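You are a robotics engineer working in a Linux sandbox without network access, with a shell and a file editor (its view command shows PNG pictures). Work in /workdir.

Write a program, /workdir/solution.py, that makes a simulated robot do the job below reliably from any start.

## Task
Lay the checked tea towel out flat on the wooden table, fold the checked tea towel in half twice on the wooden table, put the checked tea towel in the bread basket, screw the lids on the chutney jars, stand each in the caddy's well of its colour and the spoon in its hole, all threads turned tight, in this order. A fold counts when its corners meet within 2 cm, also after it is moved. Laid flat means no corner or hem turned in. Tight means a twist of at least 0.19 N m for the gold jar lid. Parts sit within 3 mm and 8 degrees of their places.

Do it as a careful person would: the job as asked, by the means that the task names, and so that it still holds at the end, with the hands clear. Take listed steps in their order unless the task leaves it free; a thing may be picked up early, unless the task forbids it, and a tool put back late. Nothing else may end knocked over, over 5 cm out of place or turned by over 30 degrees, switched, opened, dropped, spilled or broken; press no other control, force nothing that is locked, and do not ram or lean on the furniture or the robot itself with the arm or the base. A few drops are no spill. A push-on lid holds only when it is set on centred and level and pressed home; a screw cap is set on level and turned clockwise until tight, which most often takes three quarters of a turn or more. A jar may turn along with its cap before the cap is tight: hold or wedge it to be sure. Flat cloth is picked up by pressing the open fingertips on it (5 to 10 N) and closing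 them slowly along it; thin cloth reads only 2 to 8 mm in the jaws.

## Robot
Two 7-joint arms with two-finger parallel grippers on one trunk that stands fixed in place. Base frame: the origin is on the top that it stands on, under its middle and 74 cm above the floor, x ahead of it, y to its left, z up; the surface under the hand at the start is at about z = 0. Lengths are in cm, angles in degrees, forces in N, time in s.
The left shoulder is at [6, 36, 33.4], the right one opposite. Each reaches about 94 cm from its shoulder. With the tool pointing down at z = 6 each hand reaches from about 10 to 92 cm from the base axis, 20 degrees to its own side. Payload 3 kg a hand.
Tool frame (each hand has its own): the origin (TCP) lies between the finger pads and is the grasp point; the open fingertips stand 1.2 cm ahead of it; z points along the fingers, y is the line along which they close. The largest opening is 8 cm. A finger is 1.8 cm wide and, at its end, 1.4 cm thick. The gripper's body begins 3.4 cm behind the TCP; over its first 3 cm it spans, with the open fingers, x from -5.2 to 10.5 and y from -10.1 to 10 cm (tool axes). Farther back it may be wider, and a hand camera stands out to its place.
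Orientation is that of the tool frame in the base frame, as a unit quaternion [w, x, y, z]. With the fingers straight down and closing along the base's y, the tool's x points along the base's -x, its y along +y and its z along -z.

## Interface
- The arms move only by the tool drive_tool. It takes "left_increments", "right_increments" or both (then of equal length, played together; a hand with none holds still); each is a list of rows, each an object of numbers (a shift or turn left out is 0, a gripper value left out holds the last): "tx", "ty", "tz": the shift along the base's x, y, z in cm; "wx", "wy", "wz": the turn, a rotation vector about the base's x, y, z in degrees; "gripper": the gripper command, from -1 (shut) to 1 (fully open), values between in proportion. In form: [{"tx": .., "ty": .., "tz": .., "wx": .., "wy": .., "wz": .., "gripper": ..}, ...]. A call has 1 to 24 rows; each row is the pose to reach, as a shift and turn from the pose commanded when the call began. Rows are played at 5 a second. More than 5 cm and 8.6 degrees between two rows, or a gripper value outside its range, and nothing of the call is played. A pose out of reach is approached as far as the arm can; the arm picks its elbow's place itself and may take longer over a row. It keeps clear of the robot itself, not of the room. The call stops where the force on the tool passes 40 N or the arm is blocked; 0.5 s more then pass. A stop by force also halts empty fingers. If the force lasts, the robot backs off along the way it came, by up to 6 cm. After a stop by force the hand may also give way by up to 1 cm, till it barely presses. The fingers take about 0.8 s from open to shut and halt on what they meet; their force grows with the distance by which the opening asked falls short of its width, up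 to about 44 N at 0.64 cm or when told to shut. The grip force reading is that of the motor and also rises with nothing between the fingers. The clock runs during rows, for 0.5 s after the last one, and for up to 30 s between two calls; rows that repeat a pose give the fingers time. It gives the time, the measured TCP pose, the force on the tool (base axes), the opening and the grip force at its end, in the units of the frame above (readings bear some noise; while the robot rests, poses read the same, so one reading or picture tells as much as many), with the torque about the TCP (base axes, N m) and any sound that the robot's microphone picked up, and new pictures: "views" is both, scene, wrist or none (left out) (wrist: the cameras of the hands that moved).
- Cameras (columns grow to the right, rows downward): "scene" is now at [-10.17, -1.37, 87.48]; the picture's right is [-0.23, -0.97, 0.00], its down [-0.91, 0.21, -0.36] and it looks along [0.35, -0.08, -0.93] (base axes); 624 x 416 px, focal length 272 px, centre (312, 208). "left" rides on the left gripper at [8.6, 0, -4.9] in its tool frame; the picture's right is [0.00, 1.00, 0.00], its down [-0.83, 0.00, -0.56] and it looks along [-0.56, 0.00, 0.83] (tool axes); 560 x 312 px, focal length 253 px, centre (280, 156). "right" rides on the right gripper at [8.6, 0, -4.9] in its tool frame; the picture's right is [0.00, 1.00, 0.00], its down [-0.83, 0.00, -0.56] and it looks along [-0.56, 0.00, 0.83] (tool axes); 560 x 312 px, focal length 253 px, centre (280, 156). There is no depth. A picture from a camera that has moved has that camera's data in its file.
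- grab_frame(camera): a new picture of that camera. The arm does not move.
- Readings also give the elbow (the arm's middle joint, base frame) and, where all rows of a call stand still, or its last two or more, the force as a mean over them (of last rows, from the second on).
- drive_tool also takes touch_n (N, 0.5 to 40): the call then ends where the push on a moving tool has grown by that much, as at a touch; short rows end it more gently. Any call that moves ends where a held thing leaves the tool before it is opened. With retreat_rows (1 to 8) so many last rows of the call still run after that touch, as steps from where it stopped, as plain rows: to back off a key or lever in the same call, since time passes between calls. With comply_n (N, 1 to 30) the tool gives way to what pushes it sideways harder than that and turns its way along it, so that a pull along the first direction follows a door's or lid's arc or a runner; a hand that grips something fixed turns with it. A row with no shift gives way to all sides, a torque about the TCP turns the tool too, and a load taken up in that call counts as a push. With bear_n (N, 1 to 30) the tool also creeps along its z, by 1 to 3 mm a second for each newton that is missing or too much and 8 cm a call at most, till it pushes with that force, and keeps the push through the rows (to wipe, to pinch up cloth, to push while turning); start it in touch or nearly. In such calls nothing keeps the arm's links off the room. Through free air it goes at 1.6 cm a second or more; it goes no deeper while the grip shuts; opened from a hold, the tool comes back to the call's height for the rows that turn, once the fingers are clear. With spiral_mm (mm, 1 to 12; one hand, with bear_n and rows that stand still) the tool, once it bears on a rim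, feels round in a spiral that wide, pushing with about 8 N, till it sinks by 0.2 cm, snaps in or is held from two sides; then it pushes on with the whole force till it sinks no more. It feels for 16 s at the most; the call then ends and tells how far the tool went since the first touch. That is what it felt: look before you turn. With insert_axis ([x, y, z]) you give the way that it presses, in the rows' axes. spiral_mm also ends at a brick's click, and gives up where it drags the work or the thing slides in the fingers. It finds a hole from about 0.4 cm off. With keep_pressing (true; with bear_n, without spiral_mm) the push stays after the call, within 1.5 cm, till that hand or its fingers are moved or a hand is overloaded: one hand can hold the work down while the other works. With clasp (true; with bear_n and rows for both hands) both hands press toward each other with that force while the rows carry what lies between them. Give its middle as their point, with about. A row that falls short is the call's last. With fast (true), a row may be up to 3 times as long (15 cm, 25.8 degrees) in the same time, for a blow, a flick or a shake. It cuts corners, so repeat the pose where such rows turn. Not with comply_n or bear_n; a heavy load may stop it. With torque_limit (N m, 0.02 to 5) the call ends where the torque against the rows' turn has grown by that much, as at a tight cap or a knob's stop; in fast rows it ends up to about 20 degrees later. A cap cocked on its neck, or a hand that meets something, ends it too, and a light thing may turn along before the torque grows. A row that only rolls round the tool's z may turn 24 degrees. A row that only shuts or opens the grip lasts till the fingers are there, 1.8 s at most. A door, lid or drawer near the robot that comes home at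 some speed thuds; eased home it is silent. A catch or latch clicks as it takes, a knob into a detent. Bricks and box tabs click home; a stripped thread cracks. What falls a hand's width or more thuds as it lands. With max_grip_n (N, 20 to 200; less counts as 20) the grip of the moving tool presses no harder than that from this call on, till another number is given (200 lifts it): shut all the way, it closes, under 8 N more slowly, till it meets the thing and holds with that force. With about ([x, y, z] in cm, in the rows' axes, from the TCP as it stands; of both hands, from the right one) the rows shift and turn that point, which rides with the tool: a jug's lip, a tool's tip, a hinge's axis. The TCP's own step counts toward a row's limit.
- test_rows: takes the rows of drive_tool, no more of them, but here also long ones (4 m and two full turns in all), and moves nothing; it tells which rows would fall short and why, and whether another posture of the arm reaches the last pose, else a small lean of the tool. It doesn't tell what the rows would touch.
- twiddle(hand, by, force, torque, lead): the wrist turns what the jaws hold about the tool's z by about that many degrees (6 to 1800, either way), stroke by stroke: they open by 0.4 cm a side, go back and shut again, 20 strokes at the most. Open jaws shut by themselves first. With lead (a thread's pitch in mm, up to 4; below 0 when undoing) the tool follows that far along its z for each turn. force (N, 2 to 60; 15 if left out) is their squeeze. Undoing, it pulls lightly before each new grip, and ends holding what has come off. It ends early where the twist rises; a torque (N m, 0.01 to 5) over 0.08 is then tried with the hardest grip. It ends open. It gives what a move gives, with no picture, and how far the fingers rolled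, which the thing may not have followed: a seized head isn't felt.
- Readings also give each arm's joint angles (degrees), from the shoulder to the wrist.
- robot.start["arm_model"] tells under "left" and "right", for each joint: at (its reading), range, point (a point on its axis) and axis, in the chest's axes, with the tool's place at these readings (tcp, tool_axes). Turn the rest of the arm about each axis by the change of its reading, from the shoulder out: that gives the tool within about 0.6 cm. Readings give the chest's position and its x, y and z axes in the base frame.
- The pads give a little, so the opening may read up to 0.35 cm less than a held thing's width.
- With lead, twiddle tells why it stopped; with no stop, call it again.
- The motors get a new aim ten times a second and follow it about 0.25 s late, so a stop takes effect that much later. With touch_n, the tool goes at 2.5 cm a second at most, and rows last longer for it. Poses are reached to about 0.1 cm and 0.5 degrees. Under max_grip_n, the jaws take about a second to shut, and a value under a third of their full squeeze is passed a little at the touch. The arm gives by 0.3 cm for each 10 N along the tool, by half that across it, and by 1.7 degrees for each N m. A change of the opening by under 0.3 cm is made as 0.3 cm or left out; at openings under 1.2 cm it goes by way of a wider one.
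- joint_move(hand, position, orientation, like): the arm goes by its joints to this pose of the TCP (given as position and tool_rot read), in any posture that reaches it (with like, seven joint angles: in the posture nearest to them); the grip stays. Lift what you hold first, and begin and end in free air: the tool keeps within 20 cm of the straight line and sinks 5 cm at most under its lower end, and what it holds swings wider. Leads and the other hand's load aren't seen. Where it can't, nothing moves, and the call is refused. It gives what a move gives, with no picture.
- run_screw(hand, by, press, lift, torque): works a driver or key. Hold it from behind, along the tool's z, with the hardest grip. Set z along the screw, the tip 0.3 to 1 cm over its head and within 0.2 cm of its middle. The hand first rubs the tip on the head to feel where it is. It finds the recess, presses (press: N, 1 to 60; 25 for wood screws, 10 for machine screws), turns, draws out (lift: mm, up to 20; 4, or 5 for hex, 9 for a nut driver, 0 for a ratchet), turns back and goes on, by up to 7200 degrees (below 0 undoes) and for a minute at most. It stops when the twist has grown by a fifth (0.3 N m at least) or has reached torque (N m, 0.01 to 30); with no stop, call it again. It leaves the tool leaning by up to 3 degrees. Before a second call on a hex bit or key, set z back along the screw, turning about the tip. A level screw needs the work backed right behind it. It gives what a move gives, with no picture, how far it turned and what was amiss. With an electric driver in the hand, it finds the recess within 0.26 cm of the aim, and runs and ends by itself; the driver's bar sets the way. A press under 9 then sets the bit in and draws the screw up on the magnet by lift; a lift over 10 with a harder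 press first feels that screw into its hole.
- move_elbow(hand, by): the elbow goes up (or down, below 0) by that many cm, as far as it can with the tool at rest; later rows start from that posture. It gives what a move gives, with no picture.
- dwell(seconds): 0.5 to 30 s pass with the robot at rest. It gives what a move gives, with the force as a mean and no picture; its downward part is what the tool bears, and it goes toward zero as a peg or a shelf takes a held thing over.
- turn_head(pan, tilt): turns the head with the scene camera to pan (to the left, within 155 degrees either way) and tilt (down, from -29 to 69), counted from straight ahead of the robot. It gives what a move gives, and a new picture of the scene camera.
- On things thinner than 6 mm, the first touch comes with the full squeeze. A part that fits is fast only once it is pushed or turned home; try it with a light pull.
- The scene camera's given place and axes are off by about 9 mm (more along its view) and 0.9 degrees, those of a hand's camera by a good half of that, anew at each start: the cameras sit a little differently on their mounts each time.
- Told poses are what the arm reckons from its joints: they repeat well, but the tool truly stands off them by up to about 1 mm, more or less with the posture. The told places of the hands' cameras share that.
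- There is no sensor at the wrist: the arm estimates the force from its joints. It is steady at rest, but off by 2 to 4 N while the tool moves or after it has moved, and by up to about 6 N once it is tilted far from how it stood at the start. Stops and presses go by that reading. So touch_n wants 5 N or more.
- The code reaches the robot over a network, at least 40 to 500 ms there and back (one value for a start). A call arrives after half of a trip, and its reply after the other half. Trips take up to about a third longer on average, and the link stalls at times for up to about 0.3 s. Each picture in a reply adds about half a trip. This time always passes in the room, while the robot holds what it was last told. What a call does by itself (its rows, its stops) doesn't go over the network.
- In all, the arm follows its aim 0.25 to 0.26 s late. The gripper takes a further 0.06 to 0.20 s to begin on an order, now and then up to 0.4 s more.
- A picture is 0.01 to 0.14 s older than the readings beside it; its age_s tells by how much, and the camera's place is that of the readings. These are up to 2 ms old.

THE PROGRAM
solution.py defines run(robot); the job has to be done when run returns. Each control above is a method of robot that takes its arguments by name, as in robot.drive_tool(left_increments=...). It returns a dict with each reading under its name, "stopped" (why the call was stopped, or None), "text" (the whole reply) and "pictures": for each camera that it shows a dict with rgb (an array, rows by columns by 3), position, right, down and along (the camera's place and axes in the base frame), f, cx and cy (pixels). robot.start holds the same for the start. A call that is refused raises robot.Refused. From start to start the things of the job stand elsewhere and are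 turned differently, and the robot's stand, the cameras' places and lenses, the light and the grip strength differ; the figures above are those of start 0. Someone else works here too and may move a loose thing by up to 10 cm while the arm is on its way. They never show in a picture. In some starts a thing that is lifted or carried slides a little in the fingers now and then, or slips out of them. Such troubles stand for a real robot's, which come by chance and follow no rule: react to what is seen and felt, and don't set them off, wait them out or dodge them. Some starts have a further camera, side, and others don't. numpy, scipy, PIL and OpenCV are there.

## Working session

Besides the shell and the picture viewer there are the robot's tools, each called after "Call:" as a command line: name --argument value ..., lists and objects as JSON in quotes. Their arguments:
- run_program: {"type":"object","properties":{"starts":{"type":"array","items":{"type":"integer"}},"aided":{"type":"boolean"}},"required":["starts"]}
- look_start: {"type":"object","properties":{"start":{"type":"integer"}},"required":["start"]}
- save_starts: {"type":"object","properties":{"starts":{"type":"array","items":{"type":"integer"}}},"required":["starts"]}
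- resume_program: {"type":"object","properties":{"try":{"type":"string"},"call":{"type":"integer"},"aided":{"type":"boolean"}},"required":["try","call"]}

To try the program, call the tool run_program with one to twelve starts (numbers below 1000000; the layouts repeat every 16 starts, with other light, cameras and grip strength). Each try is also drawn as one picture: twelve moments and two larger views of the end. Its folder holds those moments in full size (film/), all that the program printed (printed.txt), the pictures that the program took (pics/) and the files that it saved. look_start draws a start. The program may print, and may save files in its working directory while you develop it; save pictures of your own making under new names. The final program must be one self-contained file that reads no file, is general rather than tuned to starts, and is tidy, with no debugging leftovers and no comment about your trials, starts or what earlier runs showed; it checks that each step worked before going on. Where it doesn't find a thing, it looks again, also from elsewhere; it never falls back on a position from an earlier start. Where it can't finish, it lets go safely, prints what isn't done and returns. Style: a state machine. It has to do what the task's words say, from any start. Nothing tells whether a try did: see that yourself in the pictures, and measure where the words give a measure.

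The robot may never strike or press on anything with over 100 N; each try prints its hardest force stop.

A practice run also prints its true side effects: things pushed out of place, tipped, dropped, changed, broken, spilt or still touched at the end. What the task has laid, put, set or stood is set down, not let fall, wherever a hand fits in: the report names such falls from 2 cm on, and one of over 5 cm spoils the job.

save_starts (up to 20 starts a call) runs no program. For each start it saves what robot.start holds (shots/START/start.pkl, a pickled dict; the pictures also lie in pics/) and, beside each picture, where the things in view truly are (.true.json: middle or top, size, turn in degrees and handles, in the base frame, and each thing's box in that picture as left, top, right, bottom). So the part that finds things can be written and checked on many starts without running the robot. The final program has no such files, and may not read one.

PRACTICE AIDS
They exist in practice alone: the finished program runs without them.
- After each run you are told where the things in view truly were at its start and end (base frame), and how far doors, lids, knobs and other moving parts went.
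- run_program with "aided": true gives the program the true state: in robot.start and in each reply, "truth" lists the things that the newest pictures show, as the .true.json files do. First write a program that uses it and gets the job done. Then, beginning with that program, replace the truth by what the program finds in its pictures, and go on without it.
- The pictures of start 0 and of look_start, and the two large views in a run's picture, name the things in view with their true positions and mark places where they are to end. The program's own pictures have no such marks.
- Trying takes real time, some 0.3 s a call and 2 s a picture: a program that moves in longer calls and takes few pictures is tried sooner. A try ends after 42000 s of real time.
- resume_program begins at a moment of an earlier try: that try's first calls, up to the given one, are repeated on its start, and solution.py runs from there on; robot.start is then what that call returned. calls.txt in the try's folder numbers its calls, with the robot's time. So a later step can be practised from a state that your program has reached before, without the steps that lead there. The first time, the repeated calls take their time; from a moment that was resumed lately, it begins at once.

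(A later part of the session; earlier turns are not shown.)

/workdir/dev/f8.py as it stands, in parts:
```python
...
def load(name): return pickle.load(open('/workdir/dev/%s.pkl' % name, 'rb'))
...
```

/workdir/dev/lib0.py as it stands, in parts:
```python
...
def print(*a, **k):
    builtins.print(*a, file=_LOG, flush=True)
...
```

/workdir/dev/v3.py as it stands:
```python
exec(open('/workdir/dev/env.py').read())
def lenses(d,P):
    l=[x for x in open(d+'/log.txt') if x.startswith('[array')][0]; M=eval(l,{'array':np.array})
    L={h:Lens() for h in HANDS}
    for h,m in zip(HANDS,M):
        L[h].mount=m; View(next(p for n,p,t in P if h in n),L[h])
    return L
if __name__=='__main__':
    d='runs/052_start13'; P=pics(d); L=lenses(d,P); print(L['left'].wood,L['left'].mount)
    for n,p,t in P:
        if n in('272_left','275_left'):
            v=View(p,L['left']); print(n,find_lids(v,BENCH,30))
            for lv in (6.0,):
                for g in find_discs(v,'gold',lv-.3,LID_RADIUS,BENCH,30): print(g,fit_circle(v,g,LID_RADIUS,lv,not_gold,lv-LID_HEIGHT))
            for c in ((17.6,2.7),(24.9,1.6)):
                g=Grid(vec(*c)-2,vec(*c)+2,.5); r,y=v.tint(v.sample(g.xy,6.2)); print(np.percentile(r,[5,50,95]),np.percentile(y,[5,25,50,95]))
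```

```bash
cd /workdir; cat dev/dbg.py; cat dev/clib.py | head -60; ls runs | tail -5; ls runs/131_start6; python3 - <<'E'
import pickle,glob
t=pickle.load(open(glob.glob('runs/114_start6/**/truth.pkl',recursive=True)[0],'rb'))
print(type(t), len(t))
for x in (t.values() if isinstance(t,dict) else t):
    if 'towel' in str(x)[:200]: print(x)
E
```

```text
# ---- dev only
import builtins, time, json, pickle
_LOG = open('log.txt', 'a')
def log(*a): builtins.print(*a, file=_LOG, flush=True)
np.set_printoptions(precision=2, suppress=True, linewidth=200)
TRUTH = {}
_T0 = time.time()
_call = Arms.call
def _traced(self, name, **kw):
    out = _call(self, name, **kw)
    if out.get('truth'): TRUTH['now'] = out['truth']; TRUTH.setdefault('all', []).append((out.get('time_s'), out['truth']))
    if out.get('stopped') and 'as was asked' not in out['stopped']: log('  STOP', out['time_s'], out['stopped'][:140])
    return out
Arms.call = _traced
def true(name):
    return [t for t in TRUTH.get('now', []) if name in t['name']]
def st(a, h, tag):
    L = a.reading; log(tag, 't', L['time_s'], a.pose(h), 'F', L[h + '_ft_force'], 'Tz', L[h + '_torque'][2], 'w', L[h + '_width'], 'g', L[h + '_gripper_force'], 'j', [round(x) for x in L[h + '_joint angles']])
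def variant():
    f = '/workdir/dev/variant.txt'; k = int(open(f).read()); open(f, 'w').write(str(k + 1)); log('variant', k); return k
NCALL = [0]
def _count(robot_call):
    def f(self, *a, **k):
        NCALL[0] += 1; return robot_call(self, *a, **k)
    return f
Arms.call = _count(Arms.call); Arms.reaches = _count(Arms.reaches)
MOUNTS = {}
def tw():
    t = true('towel'); return '' if not t else 'open %.2f top %.1f ' % (t[0]['lies_open'], t[0]['top_z']) + str(t[0]['own_corners']).replace(' ', '')
def instrument(w, T):
    _look = TowelWork.look
    def look(self, hand, xy, *a, **k):
        r = _look(self, hand, xy, *a, **k); s = ''
        if r.found:
            b, st = r.rectangle(); s = '%s %.1fx%.1f y%.1f s%.2f e%.2f' % (b.centre, b.depth, b.breadth, b.yaw, st, r.evenness(b) if min(b.depth, b.breadth) > 8 else 0) + ' ' + ' '.join('(%.1f,%.1f|%.2f)' % (*c.xy, c.likeness) for c in r.corners(.6))
        log('   look', hand[0], r.found and r.whole, s, '\n        ', tw(), spreadc() if self.stage > 2 else ''); return r
    TowelWork.look = look
    _p = Worker.pinch
    def pinch(self, g, *a, **k):
        try: return _p(self, g, *a, **k)
        finally: log('   pinch', *['%s %s w%.2f' % (h[0], g[h][[0, 1, 3]], self.width(h)) for h in g])
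    Worker.pinch = pinch
    _t = TowelWork.tauten
    def taut(self, l):
        r = _t(self, l); log('   taut %.1f' % r, self.worker.force('left')); return r
    TowelWork.tauten = taut
def machine(w, T, state, limit=14, stop=()):
    n = 0
    while state and n < limit and state.__name__ not in stop:
        n += 1; log(state.__name__, w.reading['time_s'], 'call', NCALL[0])
        try: state = state()
        except Setback as e:
            log('SETBACK', e)
            try: T.recover()
            except Setback as e: log('SETBACK in recover', e)
            state = T.survey
    log('end', w.reading['time_s'], 'call', NCALL[0], round(time.time() - _T0))
    pickle.dump(TRUTH.get('all'), open('truth.pkl', 'wb'))
def restore(robot):
    """dev/resume.txt: one line per resume, 'rundir stage laid state stop1,stop2'"""
    spec = open('/workdir/dev/resume.txt').read().split('\n')[variant()].split(); log(spec)
    w = Worker(robot); w.reading = dict(w.reading); w.reading['pictures'] = pickle.load(open('/workdir/shots/0/start.pkl', 'rb'))['pictures']
    J = JarWork(w); T = TowelWork(w); instrument(w, T)
    for line in open('/workdir/runs/%s/log.txt' % spec[0]):
        k, _, v = line.partition(' ')
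        if k in ('MOUNTS', 'WOOD', 'POSTS'): log(line.strip()); v = eval(v)
        if k == 'MOUNTS':
            for l, m in zip(w.lenses.values(), v): l.mount = np.array(m)
        if k == 'WOOD':
            for l, m in zip(w.lenses.values(), v): l.wood = np.array(m)
        if k == 'POSTS': w.posts = [tuple(p) for p in v]
    T.place = CLEAR_AREA; T.stage = int(spec[1]); T.laid = bool(int(spec[2])); NCALL[0] = int(spec[3])
    if 'left_position' not in w.reading: w.call('dwell', seconds=0.5)
    return w, J, T, spec[4:]
def see(w, tag):
    w.call('grab_frame', camera='scene'); log('  ', tag, tw())
def watch(w):
    _c, _g = Worker.carry, Worker.grip
    def carry(self, *a, **k):
        _c(self, *a, **k); see(self, 'carried')
    def grip(self, h, o, **k):
        if o == 0: self.view(h)
        _g(self, h, o, **k); log('   grip', h, o, self.width(h))
    Worker.carry, Worker.grip = carry, grip
128_start6
129_start6
130_start6
131_start6
132_start6
calls.txt
film
film.png
log.txt
pics
printed.txt
solution.py
<class 'list'> 202
(4.1, [{'name': 'checked tea towel', 'centre': [22.6, -24.2, 1.8], 'corners': [[16.7, -30.6, 1.6], [27.2, -39.4, 1.0], [36.9, -20.6, 0.1], [18.7, -11.8, 0.1]], 'top_z': 6.3, 'own_corners': [[19.6, -16.6, 0.1], [14.1, -22.2, 2.0], [29.0, -35.4, 0.3], [36.9, -20.6, 0.1]], 'lies_open': 0.31}, {'name': 'wooden table', 'top': [36.9, -26.2, 0.0], 'size': [153.4, 82.0], 'yaw': -90.0}, {'name': 'bread basket', 'top': [22.2, -57.5, 0.5], 'size': [20.2, 25.2], 'yaw': -87.0}, {'name': 'wooden caddy', 'centre': [20.6, 4.2, 1.2], 'size': [8.0, 15.6, 2.4], 'yaw': -80.0, 'tilt': 0, 'foot_top_z': [0.0, 2.4]}, {'name': 'cilantro chutney jar', 'centre': [31.3, 18.7, 3.0], 'size': [5.2, 5.2, 5.2], 'yaw': -92.0, 'tilt': 0, 'foot_top_z': [0.4, 5.6]}, {'name': 'tomato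 chutney jar', 'centre': [23.5, 18.9, 3.0], 'size': [5.2, 5.2, 5.2], 'yaw': -92.0, 'tilt': 0, 'foot_top_z': [0.4, 5.6]}, {'name': 'chutney spoon', 'centre': [19.5, 15.8, 6.3], 'size': [2.1, 0.8, 11.9], 'yaw': -92.0, 'tilt': 0, 'foot_top_z': [0.4, 12.3]}, {'name': 'gold jar lid', 'centre': [15.7, 19.1, 1.1], 'size': [5.4, 5.4, 1.4], 'yaw': -92.0, 'tilt': 0, 'foot_top_z': [0.4, 1.8]}, {'name': 'gold jar lid', 'centre': [7.9, 19.3, 1.1], 'size': [5.4, 5.4, 1.4], 'yaw': -92.0, 'tilt': 0, 'foot_top_z': [0.4, 1.8]}, {'name': 'bread basket', 'centre': [22.2, -57.5, 2.0], 'size': [23.0, 28.0, 4.0], 'yaw': -87.0, 'tilt': 0, 'foot_top_z': [0.0, 4.0]}, {'name': 'leaflet', 'centre': [63.0, -21.8, 13.3], 'size': [42.0, 19.3, 26.5], 'yaw': -87.0, 'tilt': 0, 'foot_top_z': [0.0, 26.5]}])
(8.3, [{'name': 'checked tea towel', 'centre': [22.6, -24.2, 1.8], 'corners': [[16.7, -30.6, 1.6], [27.2, -39.4, 1.0], [36.9, -20.6, 0.1], [18.7, -11.8, 0.1]], 'top_z': 6.3, 'own_corners': [[19.6, -16.6, 0.1], [14.1, -22.2, 2.0], [29.0, -35.4, 0.3], [36.9, -20.6, 0.1]], 'lies_open': 0.31}, {'name': 'wooden table', 'top': [36.9, -26.2, 0.0], 'size': [153.4, 82.0], 'yaw': -90.0}, {'name': 'bread basket', 'top': [22.2, -57.5, 0.5], 'size': [20.2, 25.2], 'yaw': -87.0}, {'name': 'wooden caddy', 'centre': [20.6, 4.2, 1.2], 'size': [8.0, 15.6, 2.4], 'yaw': -80.0, 'tilt': 0, 'foot_top_z': [0.0, 2.4]}, {'name': 'cilantro chutney jar', 'centre': [31.3, 18.7, 3.0], 'size': [5.2, 5.2, 5.2], 'yaw': -92.0, 'tilt': 0, 'foot_top_z': [0.4, 5.6]}, {'name': 'tomato chutney jar', 'centre': [23.5, 18.9, 3.0], 'size': [5.2, 5.2, 5.2], 'yaw': -92.0, 'tilt': 0, 'foot_top_z': [0.4, 5.6]}, {'name': 'chutney spoon', 'centre': [19.5, 15.8, 6.3], 'size': [2.1, 0.8, 11.9], 'yaw': -92.0, 'tilt': 0, 'foot_top_z': [0.4, 12.3]}, {'name':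 'gold jar lid', 'centre': [15.7, 19.1, 1.1], 'size': [5.4, 5.4, 1.4], 'yaw': -92.0, 'tilt': 0, 'foot_top_z': [0.4, 1.8]}, {'name': 'gold jar lid', 'centre': [7.9, 19.3, 1.1], 'size': [5.4, 5.4, 1.4], 'yaw': -92.0, 'tilt': 0, 'foot_top_z': [0.4, 1.8]}, {'name': 'narrow dish', 'centre': [19.6, 19.0, 1.3], 'size': [9.5, 32.0, 2.6], 'yaw': -92.0, 'tilt': 0, 'foot_top_z': [0.0, 2.6]}])
(None, [{'name': 'checked tea towel', 'centre': [22.6, -24.2, 1.8], 'corners': [[16.7, -30.6, 1.6], [27.2, -39.4, 1.0], [36.9, -20.6, 0.1], [18.7, -11.8, 0.1]], 'top_z': 6.3, 'own_corners': [[19.6, -16.6, 0.1], [14.1, -22.2, 2.0], [29.0, -35.4, 0.3], [36.9, -20.6, 0.1]], 'lies_open': 0.31}, {'name': 'wooden table', 'top': [36.9, -26.2, 0.0], 'size': [153.4, 82.0], 'yaw': -90.0}, {'name': 'bread basket', 'top': [22.2, -57.5, 0.5], 'size': [20.2, 25.2], 'yaw': -87.0}, {'name': 'wooden caddy', 'centre': [20.6, 4.2, 1.2], 'size': [8.0, 15.6, 2.4], 'yaw': -80.0, 'tilt': 0, 'foot_top_z': [0.0, 2.4]}, {'name': 'cilantro chutney jar', 'centre': [31.3, 18.7, 3.0], 'size': [5.2, 5.2, 5.2], 'yaw': -92.0, 'tilt': 0, 'foot_top_z': [0.4, 5.6]}, {'name': 'tomato chutney jar', 'centre': [23.5, 18.9, 3.0], 'size': [5.2, 5.2, 5.2], 'yaw': -92.0, 'tilt': 0, 'foot_top_z': [0.4, 5.6]}, {'name': 'chutney spoon', 'centre': [19.5, 15.8, 6.3], 'size': [2.1, 0.8, 11.9], 'yaw': -92.0, 'tilt': 0, 'foot_top_z': [0.4, 12.3]}, {'name': 'gold jar lid', 'centre': [15.7, 19.1, 1.1], 'size': [5.4, 5.4, 1.4], 'yaw': -92.0, 'tilt': 0, 'foot_top_z': [0.4, 1.8]}, {'name': 'gold jar lid', 'centre': [7.9, 19.3, 1.1], 'size': [5.4, 5.4, 1.4], 'yaw': -92.0, 'tilt': 0, 'foot_top_z': [0.4, 1.8]}, {'name': 'narrow dish', 'centre': [19.6, 19.0, 1.3], 'size': [9.5, 32.0, 2.6], 'yaw': -92.0, 'tilt': 0, 'foot_top_z': [0.0, 2.6]}])
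(12.4, [{'name': 'checked tea towel', 'centre': [22.6, -24.2, 1.8], 'corners': [[16.7, -30.6, 1.6], [27.2, -39.4, 1.0], [36.9, -20.6, 0.1], [18.7, -11.8, 0.1]], 'top_z': 6.3, 'own_corners': [[19.6, -16.6, 0.1], [14.1, -22.2, 2.0], [29.0, -35.4, 0.3], [36.9, -20.6, 0.1]], 'lies_open': 0.31}, {'name': 'wooden table', 'top': [36.9, -26.2, 0.0], 'size': [153.4, 82.0], 'yaw': -90.0}, {'name': 'bread basket', 'top': [22.2, -57.5, 0.5], 'size': [20.2, 25.2], 'yaw': -87.0}, {'name': 'wooden caddy', 'centre': [20.6, 4.2, 1.2], 'size': [8.0, 15.6, 2.4], 'yaw': -80.0, 'tilt': 0, 'foot_top_z': [0.0, 2.4]}, {'name': 'cilantro chutney jar', 'centre': [31.3, 18.7, 3.0], 'size': [5.2, 5.2, 5.2], 'yaw': -92.0, 'tilt': 0, 'foot_top_z': [0.4, 5.6]}, {'name': 'tomato chutney jar', 'centre': [23.5, 18.9, 3.0], 'size': [5.2, 5.2, 5.2], 'yaw': -92.0, 'tilt': 0, 'foot_top_z': [0.4, 5.6]}, {'name': 'chutney spoon', 'centre': [19.5, 15.8, 6.3], 'size': [2.1, 0.8, 11.9], 'yaw': -92.0, 'tilt': 0, 'foot_top_z': [0.4, 12.3]}, {'name': 'gold jar lid', 'centre': [15.7, 19.1, 1.1], 'size': [5.4, 5.4, 1.4], 'yaw': -92.0, 'tilt': 0, 'foot_top_z': [0.4, 1.8]}, {'name': 'gold jar lid', 'centre': [7.9, 19.3, 1.1], 'size': [5.4, 5.4, 1.4], 'yaw': -92.0, 'tilt': 0, 'foot_top_z': [0.4, 1.8]}, {'name': 'narrow dish', 'centre': [19.6, 19.0, 1.3], 'size': [9.5, 32.0, 2.6], 'yaw': -92.0, 'tilt': 0, 'foot_top_z': [0.0, 2.6]}])
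(None, [{'name': 'checked tea towel', 'centre': [22.6, -24.2, 1.8], 'corners': [[16.7, -30.6, 1.6], [27.2, -39.4, 1.0], [36.9, -20.6, 0.1], [18.7, -11.8, 0.1]], 'top_z': 6.3, 'own_corners': [[19.6, -16.6, 0.1], [14.1, -22.2, 2.0], [29.0, -35.4, 0.3], [36.9, -20.6, 0.1]], 'lies_open': 0.31}, {'name': 'wooden table', 'top': [36.9, -26.2, 0.0], 'size': [153.4, 82.0], 'yaw': -90.0}, {'name': 'bread basket', 'top': [22.2, -57.5, 0.5], 'size': [20.2, 25.2], 'yaw': -87.0}, {'name': 'wooden caddy', 'centre': [20.6, 4.2, 1.2], 'size': [8.0, 15.6, 2.4], 'yaw': -80.0, 'tilt': 0, 'foot_top_z': [0.0, 2.4]}, {'name': 'cilantro chutney jar', 'centre': [31.3, 18.7, 3.0], 'size': [5.2, 5.2, 5.2], 'yaw': -92.0, 'tilt': 0, 'foot_top_z': [0.4, 5.6]}, {'name': 'tomato chutney jar', 'centre': [23.5, 18.9, 3.0], 'size': [5.2, 5.2, 5.2], 'yaw': -92.0, 'tilt': 0, 'foot_top_z': [0.4, 5.6]}, {'name': 'chutney spoon', 'centre': [19.5, 15.8, 6.3], 'size': [2.1, 0.8, 11.9], 'yaw': -92.0, 'tilt': 0, 'foot_top_z': [0.4, 12.3]}, {'name': 'gold jar lid', 'centre': [15.7, 19.1, 1.1], 'size': [5.4, 5.4, 1.4], 'yaw': -92.0, 'tilt': 0, 'foot_top_z': [0.4, 1.8]}, {'name': 'gold jar lid', 'centre': [7.9, 19.3, 1.1], 'size': [5.4, 5.4, 1.4], 'yaw': -92.0, 'tilt': 0, 'foot_top_z': [0.4, 1.8]}, {'name': 'narrow dish', 'centre': [19.6, 19.0, 1.3], 'size': [9.5, 32.0, 2.6], 'yaw': -92.0, 'tilt': 0, 'foot_top_z': [0.0, 2.6]}])
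(15.3, [{'name': 'checked tea towel', 'centre': [22.6, -24.2, 1.8], 'corners': [[16.7, -30.6, 1.6], [27.2, -39.4, 1.0], [36.9, -20.6, 0.1], [18.7, -11.8, 0.1]], 'top_z': 6.3, 'own_corners': [[19.6, -16.6, 0.1], [14.1, -22.2, 2.0], [29.0, -35.4, 0.3], [36.9, -20.6, 0.1]], 'lies_open': 0.31}, {'name': 'wooden table', 'top': [36.9, -26.2, 0.0], 'size': [153.4, 82.0], 'yaw': -90.0}, {'name': 'bread basket', 'top': [22.2, -57.5, 0.5], 'size': [20.2, 25.2], 'yaw': -87.0}, {'name': 'wooden caddy', 'centre': [20.6, 4.2, 1.2], 'size': [8.0, 15.6, 2.4], 'yaw': -80.0, 'tilt': 0, 'foot_top_z': [0.0, 2.4]}, {'name': 'cilantro chutney jar', 'centre': [31.3, 18.7, 3.0], 'size': [5.2, 5.2, 5.2], 'yaw': -92.0, 'tilt': 0, 'foot_top_z': [0.4, 5.6]}, {'name': 'tomato chutney jar', 'centre': [23.5, 18.9, 3.0], 'size': [5.2, 5.2, 5.2], 'yaw': -92.0, 'tilt': 0, 'foot_top_z': [0.4, 5.6]}, {'name': 'chutney spoon', 'centre': [19.5, 15.8, 6.3], 'size': [2.1, 0.8, 11.9], 'yaw': -92.0, 'tilt': 0, 'foot_top_z': [0.4, 12.3]}, {'name': 'gold jar lid', 'centre': [15.7, 19.1, 1.1], 'size': [5.4, 5.4, 1.4], 'yaw': -92.0, 'tilt': 0, 'foot_top_z': [0.4, 1.8]}, {'name': 'gold jar lid', 'centre': [7.9, 19.3, 1.1], 'size': [5.4, 5.4, 1.4], 'yaw': -92.0, 'tilt': 0, 'foot_top_z': [0.4, 1.8]}, {'name': 'narrow dish', 'centre': [19.6, 19.0, 1.3], 'size': [9.5, 32.0, 2.6], 'yaw': -92.0, 'tilt': 0, 'foot_top_z': [0.0, 2.6]}])
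(None, [{'name': 'checked tea towel', 'centre': [22.6, -24.2, 1.8], 'corners': [[16.7, -30.6, 1.6], [27.2, -39.4, 1.0], [36.9, -20.6, 0.1], [18.7, -11.8, 0.1]], 'top_z': 6.3, 'own_corners': [[19.6, -16.6, 0.1], [14.1, -22.2, 2.0], [29.0, -35.4, 0.3], [36.9, -20.6, 0.1]], 'lies_open': 0.31}, {'name': 'wooden table', 'top': [36.9, -26.2, 0.0], 'size': [153.4, 82.0], 'yaw': -90.0}, {'name': 'bread basket', 'top': [22.2, -57.5, 0.5], 'size': [20.2, 25.2], 'yaw': -87.0}, {'name': 'wooden caddy', 'centre': [20.6, 4.2, 1.2], 'size': [8.0, 15.6, 2.4], 'yaw': -80.0, 'tilt': 0, 'foot_top_z': [0.0, 2.4]}, {'name': 'cilantro chutney jar', 'centre': [31.3, 18.7, 3.0], 'size': [5.2, 5.2, 5.2], 'yaw': -92.0, 'tilt': 0, 'foot_top_z': [0.4, 5.6]}, {'name': 'tomato chutney jar', 'centre': [23.5, 18.9, 3.0], 'size': [5.2, 5.2, 5.2], 'yaw': -92.0, 'tilt': 0, 'foot_top_z': [0.4, 5.6]}, {'name': 'chutney spoon', 'centre': [19.5, 15.8, 6.3], 'size': [2.1, 0.8, 11.9], 'yaw': -92.0, 'tilt': 0, 'foot_top_z': [0.4, 12.3]}, {'name': 'gold jar lid', 'centre': [15.7, 19.1, 1.1], 'size': [5.4, 5.4, 1.4], 'yaw': -92.0, 'tilt': 0, 'foot_top_z': [0.4, 1.8]}, {'name': 'gold jar lid', 'centre': [7.9, 19.3, 1.1], 'size': [5.4, 5.4, 1.4], 'yaw': -92.0, 'tilt': 0, 'foot_top_z': [0.4, 1.8]}, {'name': 'narrow dish', 'centre': [19.6, 19.0, 1.3], 'size': [9.5, 32.0, 2.6], 'yaw': -92.0, 'tilt': 0, 'foot_top_z': [0.0, 2.6]}])
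(17.4, [{'name': 'checked tea towel', 'centre': [22.6, -24.2, 1.8], 'corners': [[16.7, -30.6, 1.6], [27.2, -39.4, 1.0], [36.9, -20.6, 0.1], [18.7, -11.8, 0.1]], 'top_z': 6.3, 'own_corners': [[19.6, -16.6, 0.1], [14.1, -22.2, 2.0], [29.0, -35.4, 0.3], [36.9, -20.6, 0.1]], 'lies_open': 0.31}, {'name': 'wooden table', 'top': [36.9, -26.2, 0.0], 'size': [153.4, 82.0], 'yaw': -90.0}, {'name': 'bread basket', 'top': [22.2, -57.5, 0.5], 'size': [20.2, 25.2], 'yaw': -87.0}, {'name': 'wooden caddy', 'centre': [20.6, 4.2, 1.2], 'size': [8.0, 15.6, 2.4], 'yaw': -80.0, 'tilt': 0, 'foot_top_z': [0.0, 2.4]}, {'name': 'cilantro chutney jar', 'centre': [31.3, 18.7, 3.0], 'size': [5.2, 5.2, 5.2], 'yaw': -92.0, 'tilt': 0, 'foot_top_z': [0.4, 5.6]}, {'name': 'tomato chutney jar', 'centre': [23.5, 18.9, 3.0], 'size': [5.2, 5.2, 5.2], 'yaw': -92.0, 'tilt': 0, 'foot_top_z': [0.4, 5.6]}, {'name': 'chutney spoon', 'centre': [19.5, 15.8, 6.3], 'size': [2.1, 0.8, 11.9], 'yaw': -92.0, 'tilt': 0, 'foot_top_z': [0.4, 12.3]}, {'name': 'gold jar lid', 'centre': [15.7, 19.1, 1.1], 'size': [5.4, 5.4, 1.4], 'yaw': -92.0, 'tilt': 0, 'foot_top_z': [0.4, 1.8]}, {'name': 'gold jar lid', 'centre': [7.9, 19.3, 1.1], 'size': [5.4, 5.4, 1.4], 'yaw': -92.0, 'tilt': 0, 'foot_top_z': [0.4, 1.8]}, {'name': 'narrow dish', 'centre': [19.6, 19.0, 1.3], 'size': [9.5, 32.0, 2.6], 'yaw': -92.0, 'tilt': 0, 'foot_top_z': [0.0, 2.6]}])
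< truncated lines 108-292 >
...4}, {'name': 'wooden table', 'top': [36.9, -26.2, 0.0], 'size': [153.4, 82.0], 'yaw': -90.0}, {'name': 'bread basket', 'top': [22.2, -57.5, 0.5], 'size': [20.2, 25.2], 'yaw': -87.0}, {'name': 'wooden caddy', 'centre': [20.6, 4.2, 1.2], 'size': [8.0, 15.6, 2.4], 'yaw': -80.0, 'tilt': 0, 'foot_top_z': [0.0, 2.4]}, {'name': 'cilantro chutney jar', 'centre': [31.3, 18.7, 3.0], 'size': [5.2, 5.2, 5.2], 'yaw': -92.0, 'tilt': 0, 'foot_top_z': [0.4, 5.6]}, {'name': 'tomato chutney jar', 'centre': [23.5, 18.9, 3.0], 'size': [5.2, 5.2, 5.2], 'yaw': -92.0, 'tilt': 0, 'foot_top_z': [0.4, 5.6]}, {'name': 'chutney spoon', 'centre': [19.5, 15.8, 6.3], 'size': [2.1, 0.8, 11.9], 'yaw': -92.0, 'tilt': 0, 'foot_top_z': [0.4, 12.3]}, {'name': 'gold jar lid', 'centre': [15.7, 19.1, 1.1], 'size': [5.4, 5.4, 1.4], 'yaw': -92.0, 'tilt': 0, 'foot_top_z': [0.4, 1.8]}, {'name': 'gold jar lid', 'centre': [7.9, 19.3, 1.1], 'size': [5.4, 5.4, 1.4], 'yaw': -92.0, 'tilt': 0, 'foot_top_z': [0.4, 1.8]}, {'name': 'leaflet', 'centre': [63.0, -21.8, 13.3], 'size': [42.0, 19.3, 26.5], 'yaw': -87.0, 'tilt': 0, 'foot_top_z': [0.0, 26.5]}, {'name': 'bread basket', 'centre': [22.2, -57.5, 2.0], 'size': [23.0, 28.0, 4.0], 'yaw': -87.0, 'tilt': 0, 'foot_top_z': [0.0, 4.0]}])
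(428.0, [{'name': 'checked tea towel', 'centre': [40.5, -34.7, 2.8], 'corners': [[33.6, -42.1, 6.7], [47.9, -39.9, 6.2], [50.7, -26.9, 0.3], [32.8, -26.6, 0.1]], 'top_z': 10.0, 'own_corners': [[50.7, -26.9, 0.3], [32.6, -36.3, 3.6], [46.9, -26.1, 0.1], [48.3, -26.5, 0.5]], 'lies_open': 0.21}, {'name': 'wooden table', 'top': [36.9, -26.2, 0.0], 'size': [153.4, 82.0], 'yaw': -90.0}, {'name': 'bread basket', 'top': [22.2, -57.5, 0.5], 'size': [20.2, 25.2], 'yaw': -87.0}, {'name': 'wooden caddy', 'centre': [20.6, 4.2, 1.2], 'size': [8.0, 15.6, 2.4], 'yaw': -80.0, 'tilt': 0, 'foot_top_z': [0.0, 2.4]}, {'name': 'cilantro chutney jar', 'centre': [31.3, 18.7, 3.0], 'size': [5.2, 5.2, 5.2], 'yaw': -92.0, 'tilt': 0, 'foot_top_z': [0.4, 5.6]}, {'name': 'tomato chutney jar', 'centre': [23.5, 18.9, 3.0], 'size': [5.2, 5.2, 5.2], 'yaw': -92.0, 'tilt': 0, 'foot_top_z': [0.4, 5.6]}, {'name': 'chutney spoon', 'centre': [19.5, 15.8, 6.3], 'size': [2.1, 0.8, 11.9], 'yaw': -92.0, 'tilt': 0, 'foot_top_z': [0.4, 12.3]}, {'name': 'gold jar lid', 'centre': [15.7, 19.1, 1.1], 'size': [5.4, 5.4, 1.4], 'yaw': -92.0, 'tilt': 0, 'foot_top_z': [0.4, 1.8]}, {'name': 'gold jar lid', 'centre': [7.9, 19.3, 1.1], 'size': [5.4, 5.4, 1.4], 'yaw': -92.0, 'tilt': 0, 'foot_top_z': [0.4, 1.8]}, {'name': 'bread basket', 'centre': [22.2, -57.5, 2.0], 'size': [23.0, 28.0, 4.0], 'yaw': -87.0, 'tilt': 0, 'foot_top_z': [0.0, 4.0]}, {'name': 'leaflet', 'centre': [63.0, -21.8, 13.3], 'size': [42.0, 19.3, 26.5], 'yaw': -87.0, 'tilt': 0, 'foot_top_z': [0.0, 26.5]}])
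(429.9, [{'name': 'checked tea towel', 'centre': [41.4, -48.0, 3.4], 'corners': [[33.6, -54.1, 7.6], [48.4, -53.5, 6.3], [52.0, -41.7, 0.3], [34.5, -39.0, 1.6]], 'top_z': 10.2, 'own_corners': [[52.0, -41.7, 0.3], [34.4, -46.9, 6.2], [48.3, -40.4, 0.1], [49.7, -41.0, 0.5]], 'lies_open': 0.2}, {'name': 'wooden table', 'top': [36.9, -26.2, 0.0], 'size': [153.4, 82.0], 'yaw': -90.0}, {'name': 'bread basket', 'top': [22.2, -57.5, 0.5], 'size': [20.2, 25.2], 'yaw': -87.0}, {'name': 'wooden caddy', 'centre': [20.6, 4.2, 1.2], 'size': [8.0, 15.6, 2.4], 'yaw': -80.0, 'tilt': 0, 'foot_top_z': [0.0, 2.4]}, {'name': 'cilantro chutney jar', 'centre': [31.3, 18.7, 3.0], 'size': [5.2, 5.2, 5.2], 'yaw': -92.0, 'tilt': 0, 'foot_top_z': [0.4, 5.6]}, {'name': 'tomato chutney jar', 'centre': [23.5, 18.9, 3.0], 'size': [5.2, 5.2, 5.2], 'yaw': -92.0, 'tilt': 0, 'foot_top_z': [0.4, 5.6]}, {'name': 'chutney spoon', 'centre': [19.5, 15.8, 6.3], 'size': [2.1, 0.8, 11.9], 'yaw': -92.0, 'tilt': 0, 'foot_top_z': [0.4, 12.3]}, {'name': 'gold jar lid', 'centre': [15.7, 19.1, 1.1], 'size': [5.4, 5.4, 1.4], 'yaw': -92.0, 'tilt': 0, 'foot_top_z': [0.4, 1.8]}, {'name': 'gold jar lid', 'centre': [7.9, 19.3, 1.1], 'size': [5.4, 5.4, 1.4], 'yaw': -92.0, 'tilt': 0, 'foot_top_z': [0.4, 1.8]}, {'name': 'bread basket', 'centre': [22.2, -57.5, 2.0], 'size': [23.0, 28.0, 4.0], 'yaw': -87.0, 'tilt': 0, 'foot_top_z': [0.0, 4.0]}, {'name': 'leaflet', 'centre': [63.0, -21.8, 13.3], 'size': [42.0, 19.3, 26.5], 'yaw': -87.0, 'tilt': 0, 'foot_top_z': [0.0, 26.5]}])
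(435.5, [{'name': 'checked tea towel', 'centre': [24.9, -57.9, 2.1], 'corners': [[17.3, -52.3, 3.5], [18.6, -65.9, 2.9], [35.4, -63.6, 1.2], [32.4, -52.0, 1.9]], 'top_z': 6.5, 'own_corners': [[30.4, -66.5, 1.1], [24.4, -49.9, 2.7], [35.4, -63.6, 1.2], [35.4, -63.6, 2.1]], 'lies_open': 0.2}, {'name': 'wooden table', 'top': [36.9, -26.2, 0.0], 'size': [153.4, 82.0], 'yaw': -90.0}, {'name': 'bread basket', 'top': [22.2, -57.5, 0.5], 'size': [20.2, 25.2], 'yaw': -87.0}, {'name': 'wooden caddy', 'centre': [20.6, 4.2, 1.2], 'size': [8.0, 15.6, 2.4], 'yaw': -80.0, 'tilt': 0, 'foot_top_z': [0.0, 2.4]}, {'name': 'cilantro chutney jar', 'centre': [31.3, 18.7, 3.0], 'size': [5.2, 5.2, 5.2], 'yaw': -92.0, 'tilt': 0, 'foot_top_z': [0.4, 5.6]}, {'name': 'tomato chutney jar', 'centre': [23.5, 18.9, 3.0], 'size': [5.2, 5.2, 5.2], 'yaw': -92.0, 'tilt': 0, 'foot_top_z': [0.4, 5.6]}, {'name': 'chutney spoon', 'centre': [19.5, 15.8, 6.3], 'size': [2.1, 0.8, 11.9], 'yaw': -92.0, 'tilt': 0, 'foot_top_z': [0.4, 12.3]}, {'name': 'gold jar lid', 'centre': [15.7, 19.1, 1.1], 'size': [5.4, 5.4, 1.4], 'yaw': -92.0, 'tilt': 0, 'foot_top_z': [0.4, 1.8]}, {'name': 'gold jar lid', 'centre': [7.9, 19.3, 1.1], 'size': [5.4, 5.4, 1.4], 'yaw': -92.0, 'tilt': 0, 'foot_top_z': [0.4, 1.8]}, {'name': 'bread basket', 'centre': [22.2, -57.5, 2.0], 'size': [23.0, 28.0, 4.0], 'yaw': -87.0, 'tilt': 0, 'foot_top_z': [0.0, 4.0]}])
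(437.1, [{'name': 'checked tea towel', 'centre': [23.2, -57.8, 2.0], 'corners': [[15.4, -52.4, 3.2], [16.8, -66.0, 2.6], [33.9, -63.3, 0.6], [30.5, -51.7, 1.9]], 'top_z': 6.2, 'own_corners': [[28.9, -66.3, 1.2], [22.5, -49.9, 2.6], [33.9, -63.3, 0.6], [33.9, -63.3, 1.8]], 'lies_open': 0.2}, {'name': 'wooden table', 'top': [36.9, -26.2, 0.0], 'size': [153.4, 82.0], 'yaw': -90.0}, {'name': 'bread basket', 'top': [22.2, -57.5, 0.5], 'size': [20.2, 25.2], 'yaw': -87.0}, {'name': 'wooden caddy', 'centre': [20.6, 4.2, 1.2], 'size': [8.0, 15.6, 2.4], 'yaw': -80.0, 'tilt': 0, 'foot_top_z': [0.0, 2.4]}, {'name': 'cilantro chutney jar', 'centre': [31.3, 18.7, 3.0], 'size': [5.2, 5.2, 5.2], 'yaw': -92.0, 'tilt': 0, 'foot_top_z': [0.4, 5.6]}, {'name': 'tomato chutney jar', 'centre': [23.5, 18.9, 3.0], 'size': [5.2, 5.2, 5.2], 'yaw': -92.0, 'tilt': 0, 'foot_top_z': [0.4, 5.6]}, {'name': 'chutney spoon', 'centre': [19.5, 15.8, 6.3], 'size': [2.1, 0.8, 11.9], 'yaw': -92.0, 'tilt': 0, 'foot_top_z': [0.4, 12.3]}, {'name': 'gold jar lid', 'centre': [15.7, 19.1, 1.1], 'size': [5.4, 5.4, 1.4], 'yaw': -92.0, 'tilt': 0, 'foot_top_z': [0.4, 1.8]}, {'name': 'gold jar lid', 'centre': [7.9, 19.3, 1.1], 'size': [5.4, 5.4, 1.4], 'yaw': -92.0, 'tilt': 0, 'foot_top_z': [0.4, 1.8]}, {'name': 'bread basket', 'centre': [22.2, -57.5, 2.0], 'size': [23.0, 28.0, 4.0], 'yaw': -87.0, 'tilt': 0, 'foot_top_z': [0.0, 4.0]}])
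(439.1, [{'name': 'checked tea towel', 'centre': [21.2, -57.8, 1.6], 'corners': [[13.3, -52.0, 1.4], [14.4, -65.9, 1.4], [32.1, -63.2, 1.7], [28.6, -51.6, 1.9]], 'top_z': 4.2, 'own_corners': [[27.2, -66.3, 1.2], [20.6, -49.9, 2.5], [32.1, -63.2, 0.6], [32.1, -63.2, 1.7]], 'lies_open': 0.21}, {'name': 'wooden table', 'top': [36.9, -26.2, 0.0], 'size': [153.4, 82.0], 'yaw': -90.0}, {'name': 'bread basket', 'top': [22.2, -57.5, 0.5], 'size': [20.2, 25.2], 'yaw': -87.0}, {'name': 'wooden caddy', 'centre': [20.6, 4.2, 1.2], 'size': [8.0, 15.6, 2.4], 'yaw': -80.0, 'tilt': 0, 'foot_top_z': [0.0, 2.4]}, {'name': 'cilantro chutney jar', 'centre': [31.3, 18.7, 3.0], 'size': [5.2, 5.2, 5.2], 'yaw': -92.0, 'tilt': 0, 'foot_top_z': [0.4, 5.6]}, {'name': 'tomato chutney jar', 'centre': [23.5, 18.9, 3.0], 'size': [5.2, 5.2, 5.2], 'yaw': -92.0, 'tilt': 0, 'foot_top_z': [0.4, 5.6]}, {'name': 'chutney spoon', 'centre': [19.5, 15.8, 6.3], 'size': [2.1, 0.8, 11.9], 'yaw': -92.0, 'tilt': 0, 'foot_top_z': [0.4, 12.3]}, {'name': 'gold jar lid', 'centre': [15.7, 19.1, 1.1], 'size': [5.4, 5.4, 1.4], 'yaw': -92.0, 'tilt': 0, 'foot_top_z': [0.4, 1.8]}, {'name': 'gold jar lid', 'centre': [7.9, 19.3, 1.1], 'size': [5.4, 5.4, 1.4], 'yaw': -92.0, 'tilt': 0, 'foot_top_z': [0.4, 1.8]}, {'name': 'bread basket', 'centre': [22.2, -57.5, 2.0], 'size': [23.0, 28.0, 4.0], 'yaw': -87.0, 'tilt': 0, 'foot_top_z': [0.0, 4.0]}])
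(440.1, [{'name': 'checked tea towel', 'centre': [21.2, -57.8, 1.5], 'corners': [[13.4, -52.1, 1.1], [13.3, -65.7, 2.1], [32.2, -63.2, 1.6], [28.6, -51.6, 1.9]], 'top_z': 4.1, 'own_corners': [[27.2, -66.3, 1.2], [20.7, -49.9, 2.6], [32.2, -63.2, 0.6], [32.2, -63.2, 1.6]], 'lies_open': 0.22}, {'name': 'wooden table', 'top': [36.9, -26.2, 0.0], 'size': [153.4, 82.0], 'yaw': -90.0}, {'name': 'bread basket', 'top': [22.2, -57.5, 0.5], 'size': [20.2, 25.2], 'yaw': -87.0}, {'name': 'wooden caddy', 'centre': [20.6, 4.2, 1.2], 'size': [8.0, 15.6, 2.4], 'yaw': -80.0, 'tilt': 0, 'foot_top_z': [0.0, 2.4]}, {'name': 'cilantro chutney jar', 'centre': [31.3, 18.7, 3.0], 'size': [5.2, 5.2, 5.2], 'yaw': -92.0, 'tilt': 0, 'foot_top_z': [0.4, 5.6]}, {'name': 'tomato chutney jar', 'centre': [23.5, 18.9, 3.0], 'size': [5.2, 5.2, 5.2], 'yaw': -92.0, 'tilt': 0, 'foot_top_z': [0.4, 5.6]}, {'name': 'chutney spoon', 'centre': [19.5, 15.8, 6.3], 'size': [2.1, 0.8, 11.9], 'yaw': -92.0, 'tilt': 0, 'foot_top_z': [0.4, 12.3]}, {'name': 'gold jar lid', 'centre': [15.7, 19.1, 1.1], 'size': [5.4, 5.4, 1.4], 'yaw': -92.0, 'tilt': 0, 'foot_top_z': [0.4, 1.8]}, {'name': 'gold jar lid', 'centre': [7.9, 19.3, 1.1], 'size': [5.4, 5.4, 1.4], 'yaw': -92.0, 'tilt': 0, 'foot_top_z': [0.4, 1.8]}, {'name': 'bread basket', 'centre': [22.2, -57.5, 2.0], 'size': [23.0, 28.0, 4.0], 'yaw': -87.0, 'tilt': 0, 'foot_top_z': [0.0, 4.0]}])
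(441.6, [{'name': 'checked tea towel', 'centre': [21.2, -57.8, 1.5], 'corners': [[13.4, -52.1, 1.1], [13.2, -65.7, 2.0], [32.2, -63.2, 1.6], [28.6, -51.6, 1.9]], 'top_z': 4.1, 'own_corners': [[27.2, -66.3, 1.2], [20.7, -49.9, 2.4], [32.2, -63.2, 0.6], [32.2, -63.2, 1.6]], 'lies_open': 0.22}, {'name': 'wooden table', 'top': [36.9, -26.2, 0.0], 'size': [153.4, 82.0], 'yaw': -90.0}, {'name': 'bread basket', 'top': [22.2, -57.5, 0.5], 'size': [20.2, 25.2], 'yaw': -87.0}, {'name': 'wooden caddy', 'centre': [20.6, 4.2, 1.2], 'size': [8.0, 15.6, 2.4], 'yaw': -80.0, 'tilt': 0, 'foot_top_z': [0.0, 2.4]}, {'name': 'cilantro chutney jar', 'centre': [31.3, 18.7, 3.0], 'size': [5.2, 5.2, 5.2], 'yaw': -92.0, 'tilt': 0, 'foot_top_z': [0.4, 5.6]}, {'name': 'tomato chutney jar', 'centre': [23.5, 18.9, 3.0], 'size': [5.2, 5.2, 5.2], 'yaw': -92.0, 'tilt': 0, 'foot_top_z': [0.4, 5.6]}, {'name': 'chutney spoon', 'centre': [19.5, 15.8, 6.3], 'size': [2.1, 0.8, 11.9], 'yaw': -92.0, 'tilt': 0, 'foot_top_z': [0.4, 12.3]}, {'name': 'gold jar lid', 'centre': [15.7, 19.1, 1.1], 'size': [5.4, 5.4, 1.4], 'yaw': -92.0, 'tilt': 0, 'foot_top_z': [0.4, 1.8]}, {'name': 'gold jar lid', 'centre': [7.9, 19.3, 1.1], 'size': [5.4, 5.4, 1.4], 'yaw': -92.0, 'tilt': 0, 'foot_top_z': [0.4, 1.8]}, {'name': 'bread basket', 'centre': [22.2, -57.5, 2.0], 'size': [23.0, 28.0, 4.0], 'yaw': -87.0, 'tilt': 0, 'foot_top_z': [0.0, 4.0]}])
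(446.6, [{'name': 'checked tea towel', 'centre': [21.2, -57.8, 1.5], 'corners': [[13.4, -52.1, 1.1], [13.2, -65.7, 2.0], [32.2, -63.2, 1.6], [28.6, -51.6, 1.9]], 'top_z': 4.1, 'own_corners': [[27.2, -66.3, 1.2], [20.7, -49.9, 2.4], [32.2, -63.2, 0.6], [32.2, -63.2, 1.6]], 'lies_open': 0.22}, {'name': 'wooden table', 'top': [36.9, -26.2, 0.0], 'size': [153.4, 82.0], 'yaw': -90.0}, {'name': 'bread basket', 'top': [22.2, -57.5, 0.5], 'size': [20.2, 25.2], 'yaw': -87.0}, {'name': 'wooden caddy', 'centre': [20.6, 4.2, 1.2], 'size': [8.0, 15.6, 2.4], 'yaw': -80.0, 'tilt': 0, 'foot_top_z': [0.0, 2.4]}, {'name': 'cilantro chutney jar', 'centre': [31.3, 18.7, 3.0], 'size': [5.2, 5.2, 5.2], 'yaw': -92.0, 'tilt': 0, 'foot_top_z': [0.4, 5.6]}, {'name': 'tomato chutney jar', 'centre': [23.5, 18.9, 3.0], 'size': [5.2, 5.2, 5.2], 'yaw': -92.0, 'tilt': 0, 'foot_top_z': [0.4, 5.6]}, {'name': 'chutney spoon', 'centre': [19.5, 15.8, 6.3], 'size': [2.1, 0.8, 11.9], 'yaw': -92.0, 'tilt': 0, 'foot_top_z': [0.4, 12.3]}, {'name': 'gold jar lid', 'centre': [15.7, 19.1, 1.1], 'size': [5.4, 5.4, 1.4], 'yaw': -92.0, 'tilt': 0, 'foot_top_z': [0.4, 1.8]}, {'name': 'gold jar lid', 'centre': [7.9, 19.3, 1.1], 'size': [5.4, 5.4, 1.4], 'yaw': -92.0, 'tilt': 0, 'foot_top_z': [0.4, 1.8]}, {'name': 'bread basket', 'centre': [22.2, -57.5, 2.0], 'size': [23.0, 28.0, 4.0], 'yaw': -87.0, 'tilt': 0, 'foot_top_z': [0.0, 4.0]}])
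(None, [{'name': 'checked tea towel', 'centre': [21.2, -57.8, 1.5], 'corners': [[13.4, -52.1, 1.1], [13.2, -65.7, 2.0], [32.2, -63.2, 1.6], [28.6, -51.6, 1.9]], 'top_z': 4.1, 'own_corners': [[27.2, -66.3, 1.2], [20.7, -49.9, 2.4], [32.2, -63.2, 0.6], [32.2, -63.2, 1.6]], 'lies_open': 0.22}, {'name': 'wooden table', 'top': [36.9, -26.2, 0.0], 'size': [153.4, 82.0], 'yaw': -90.0}, {'name': 'bread basket', 'top': [22.2, -57.5, 0.5], 'size': [20.2, 25.2], 'yaw': -87.0}, {'name': 'wooden caddy', 'centre': [20.6, 4.2, 1.2], 'size': [8.0, 15.6, 2.4], 'yaw': -80.0, 'tilt': 0, 'foot_top_z': [0.0, 2.4]}, {'name': 'cilantro chutney jar', 'centre': [31.3, 18.7, 3.0], 'size': [5.2, 5.2, 5.2], 'yaw': -92.0, 'tilt': 0, 'foot_top_z': [0.4, 5.6]}, {'name': 'tomato chutney jar', 'centre': [23.5, 18.9, 3.0], 'size': [5.2, 5.2, 5.2], 'yaw': -92.0, 'tilt': 0, 'foot_top_z': [0.4, 5.6]}, {'name': 'chutney spoon', 'centre': [19.5, 15.8, 6.3], 'size': [2.1, 0.8, 11.9], 'yaw': -92.0, 'tilt': 0, 'foot_top_z': [0.4, 12.3]}, {'name': 'gold jar lid', 'centre': [15.7, 19.1, 1.1], 'size': [5.4, 5.4, 1.4], 'yaw': -92.0, 'tilt': 0, 'foot_top_z': [0.4, 1.8]}, {'name': 'gold jar lid', 'centre': [7.9, 19.3, 1.1], 'size': [5.4, 5.4, 1.4], 'yaw': -92.0, 'tilt': 0, 'foot_top_z': [0.4, 1.8]}, {'name': 'bread basket', 'centre': [22.2, -57.5, 2.0], 'size': [23.0, 28.0, 4.0], 'yaw': -87.0, 'tilt': 0, 'foot_top_z': [0.0, 4.0]}])
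```

```bash
cd /workdir; for s in 0 1 2 3 6; do echo == $s; awk '/^spread_from_edge/{n++} n==1' runs/114_start$s/log.txt | grep -A12 -m1 spread_from_edge | grep -E "look|open|^hang|^lay" | cut -c1-170 | tail -4; done; for s in 0 1 2; do ls runs/114_start$s/pics | grep png | sed -n 20,45p | tr '\n' ' ' | cut -c1-330; echo; done
```

```text
== 0
         open 0.51 top 3.2 [[61.4,21.2,0.5],[40.1,4.2,2.1],[62.7,32.3,0.1],[38.5,50.8,1.4]] 
   look l True [57.48 29.96] 28.5x34.9 y9.3 s7.96 e0.17 (40.7,45.2|0.89) (66.2,49.9|0.83) (46.4,8.9|0.61) 
         open 0.72 top 3.9 [[48.1,12.0,0.1],[61.7,17.7,2.5],[65.8,49.6,0.1],[41.0,45.2,0.3]] 
hang_from_corner  192.2 call 116
== 1
         open 0.75 top 4.2 [[51.3,13.3,0.1],[61.0,17.7,2.5],[68.3,48.5,0.1],[40.4,45.7,0.1]] 
   look l True [57.07 30.02] 29.9x34.4 y6.3 s6.94 e0.19 (40.3,45.6|0.87) (69.0,48.6|0.71) 
         open 0.75 top 4.2 [[51.3,13.3,0.1],[61.0,17.7,2.5],[68.3,48.5,0.1],[40.4,45.7,0.1]] 
hang_from_corner  183.8 call 130
== 2
         open 0.52 top 3.5 [[62.4,21.3,0.1],[42.4,6.2,0.1],[63.6,32.9,0.1],[38.9,50.9,0.3]] 
   look l True [56.32 30.38] 29.6x33.5 y5.3 s6.42 e0.16 (40.4,46.4|0.88) (67.6,48.4|0.63) 
         open 0.72 top 4.9 [[52.5,11.7,0.1],[63.4,20.6,0.1],[66.5,47.9,0.1],[40.5,46.0,0.1]] 
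hang_from_corner  165.9 call 112
== 3
         open 0.73 top 6.0 [[50.6,9.9,0.1],[64.6,14.5,0.5],[69.0,49.6,0.1],[42.6,46.3,0.2]] 
   look l True [57.16 31.08] 29.2x32.2 y7.0 s4.64 e0.34 (42.5,46.5|0.90) (50.5,9.9|0.87) (69.1,50.0|0.82) 
         open 0.73 top 6.0 [[50.6,9.9,0.1],[64.6,14.5,0.5],[69.0,49.6,0.1],[42.6,46.3,0.2]] 
lay_flat  187.1 call 128
== 6
         open 0.52 top 3.8 [[61.7,21.1,0.3],[40.8,4.3,3.8],[63.1,32.5,0.1],[38.4,50.7,1.2]] 
   look l True [56.67 29.59] 29.9x36.3 y6.4 s7.07 e0.22 (47.0,7.8|0.89) (40.3,46.6|0.88) (68.3,47.7|0.61) 
         open 0.80 top 4.0 [[47.1,7.9,0.1],[62.4,15.7,1.9],[67.2,47.7,0.1],[40.6,46.6,0.1]] 
lay_flat  185.4 call 112
080_left.png 095_right.png 098_right.png 117_left.png 120_left.png 141_left.png 144_left.png 158_right.png 161_right.png 178_left.png 186_left.png 190_left.png 203_right.png 206_right.png 222_left.png 225_left.png 244_left.png 250_left.png 251_right.png 270_left.png 279_left.png 287_left.png 293_left.png 299_left.png 300_right.p

077_left.png 093_right.png 096_right.png 115_left.png 118_left.png 147_right.png 152_left.png 156_left.png 159_left.png 173_right.png 176_right.png 193_left.png 200_left.png 203_left.png 208_left.png 221_right.png 224_right.png 240_left.png 243_left.png 270_right.png 275_left.png 278_left.png 285_left.png 286_right.png 304_left.

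069_left.png 073_left.png 088_right.png 091_right.png 110_left.png 113_left.png 134_left.png 138_left.png 152_right.png 155_right.png 172_left.png 179_left.png 184_left.png 197_right.png 200_right.png 216_left.png 219_left.png 238_left.png 245_left.png 246_right.png 264_left.png 273_left.png 276_left.png 288_right.png 291_right.
```

```bash
cd /workdir; for s in 0 1 2 3 10 11 7 12; do echo -n "$s: "; grep -E "^(survey|lay_flat|hang_from|spread_from)" runs/114_start$s/log.txt | awk '{print substr($1,1,2) $NF}' | head -9 | tr '\n' ' '; ls runs/114_start$s/pics | grep png | awk -F_ '$1>105 && $1<160' | sed 's/.png//;s/_left/l/;s/_right/r/' | tr '\n' ' '; echo; done; cat dev/v4.py | head -30
```

```text
0: su50 ha65 sp93 su110 ha116 sp144 su149 ha154 sp183 117l 120l 141l 144l 158r 
1: su50 ha61 sp91 su108 ha130 sp158 su163 ha171 sp200 115l 118l 147r 152l 156l 159l 
2: su50 ha61 sp89 su106 ha112 sp140 su145 ha150 sp179 110l 113l 134l 138l 152r 155r 
3: su50 ha61 sp89 su106 la128 su147 su157 su196 su204 111l 115l 144r 149l 153l 
10: su50 ha61 sp89 su106 la128 lawas su143 la146 su165 110l 114l 143r 148l 152l 159l 
11: su50 ha61 sp89 su106 la128 su147 su157 su165 su204 112l 115l 144r 149l 153l 
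7: su50 ha61 sp89 su106 la112 su131 su141 su180 su188 110l 114l 135l 142l 143r 
12: su50 ha61 sp91 su96 ha101 sp130 su147 la169 su188 112l 121l 126l 140r 143r 
exec(open("/workdir/dev/v3.py").read().split("if __"+"name__")[0])
import json,time
def load(f):
    j=json.load(open(f[:-4]+'.json')); j['rgb']=cv2.imread(f)[...,::-1].copy(); return j
def draw(v,T,lo=(34,-2),hi=(80,52),cell=.15,truth=None,least=0):
    g=Grid(lo,hi,cell); im=np.nan_to_num(v.sample(g.xy,.15)); im=np.ascontiguousarray(np.clip(im*150/np.percentile(im,90),0,255).astype(np.uint8))
    px=lambda p:tuple(np.rint((np.array(p[:2])-g.low)/cell).astype(int).tolist())
    if T.found:
        for p in T.outline: cv2.circle(im,px(p),0,(0,255,255))
        for c in T.corners(least):
            cv2.line(im,px(c.xy),px(c.xy+3*toward(c.inward)),(0,255,0),1); cv2.putText(im,'%.2f'%c.likeness,px(c.xy+vec(-2,-.5)),0,.38,(255,255,255))
    for k,c in enumerate(truth if truth is not None else []):
        cv2.circle(im,px(c),2,(0,0,255),-1); cv2.putText(im,str(k),px(np.array(c[:2])+vec(.5,2)),0,.38,(80,80,255))
    return im
if __name__=='__main__':
    F=sorted(glob.glob('runs/014_start*/pics/0[2-9]*right.png'))[:7]+['runs/014_start1/pics/052_left.png','runs/014_start9/pics/037_left.png','runs/033_start9/pics/072_left.png','runs/021_start9/pics/075_left.png',sorted(glob.glob('runs/029_start9/pics/*left.png'))[-1]]
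    ims=[];lab=[]
    for f in F:
        v=View(load(f),Lens()); t=time.time(); T=Towel(v,vec(57,26),last_row=250); s=''
        if T.found:
            b,st=T.rectangle(); s='%.1fx%.1f y%.1f s%.2f e%.2f'%(b.depth,b.breadth,b.yaw,st,T.evenness(b)); T.corners()
        print(f,s,round(time.time()-t,2)); ims.append(draw(v,T)); lab.append(s)
    grid(ims,4,'/tmp/m.png',lab)
```

```bash
cd /workdir; python3 dev/v6.py 5 114_start0:117,141 114_start1:115,152 114_start2:110,134 114_start3:111 114_start10:110 114_start11:112 114_start7:110
```

```text
(no output)
```

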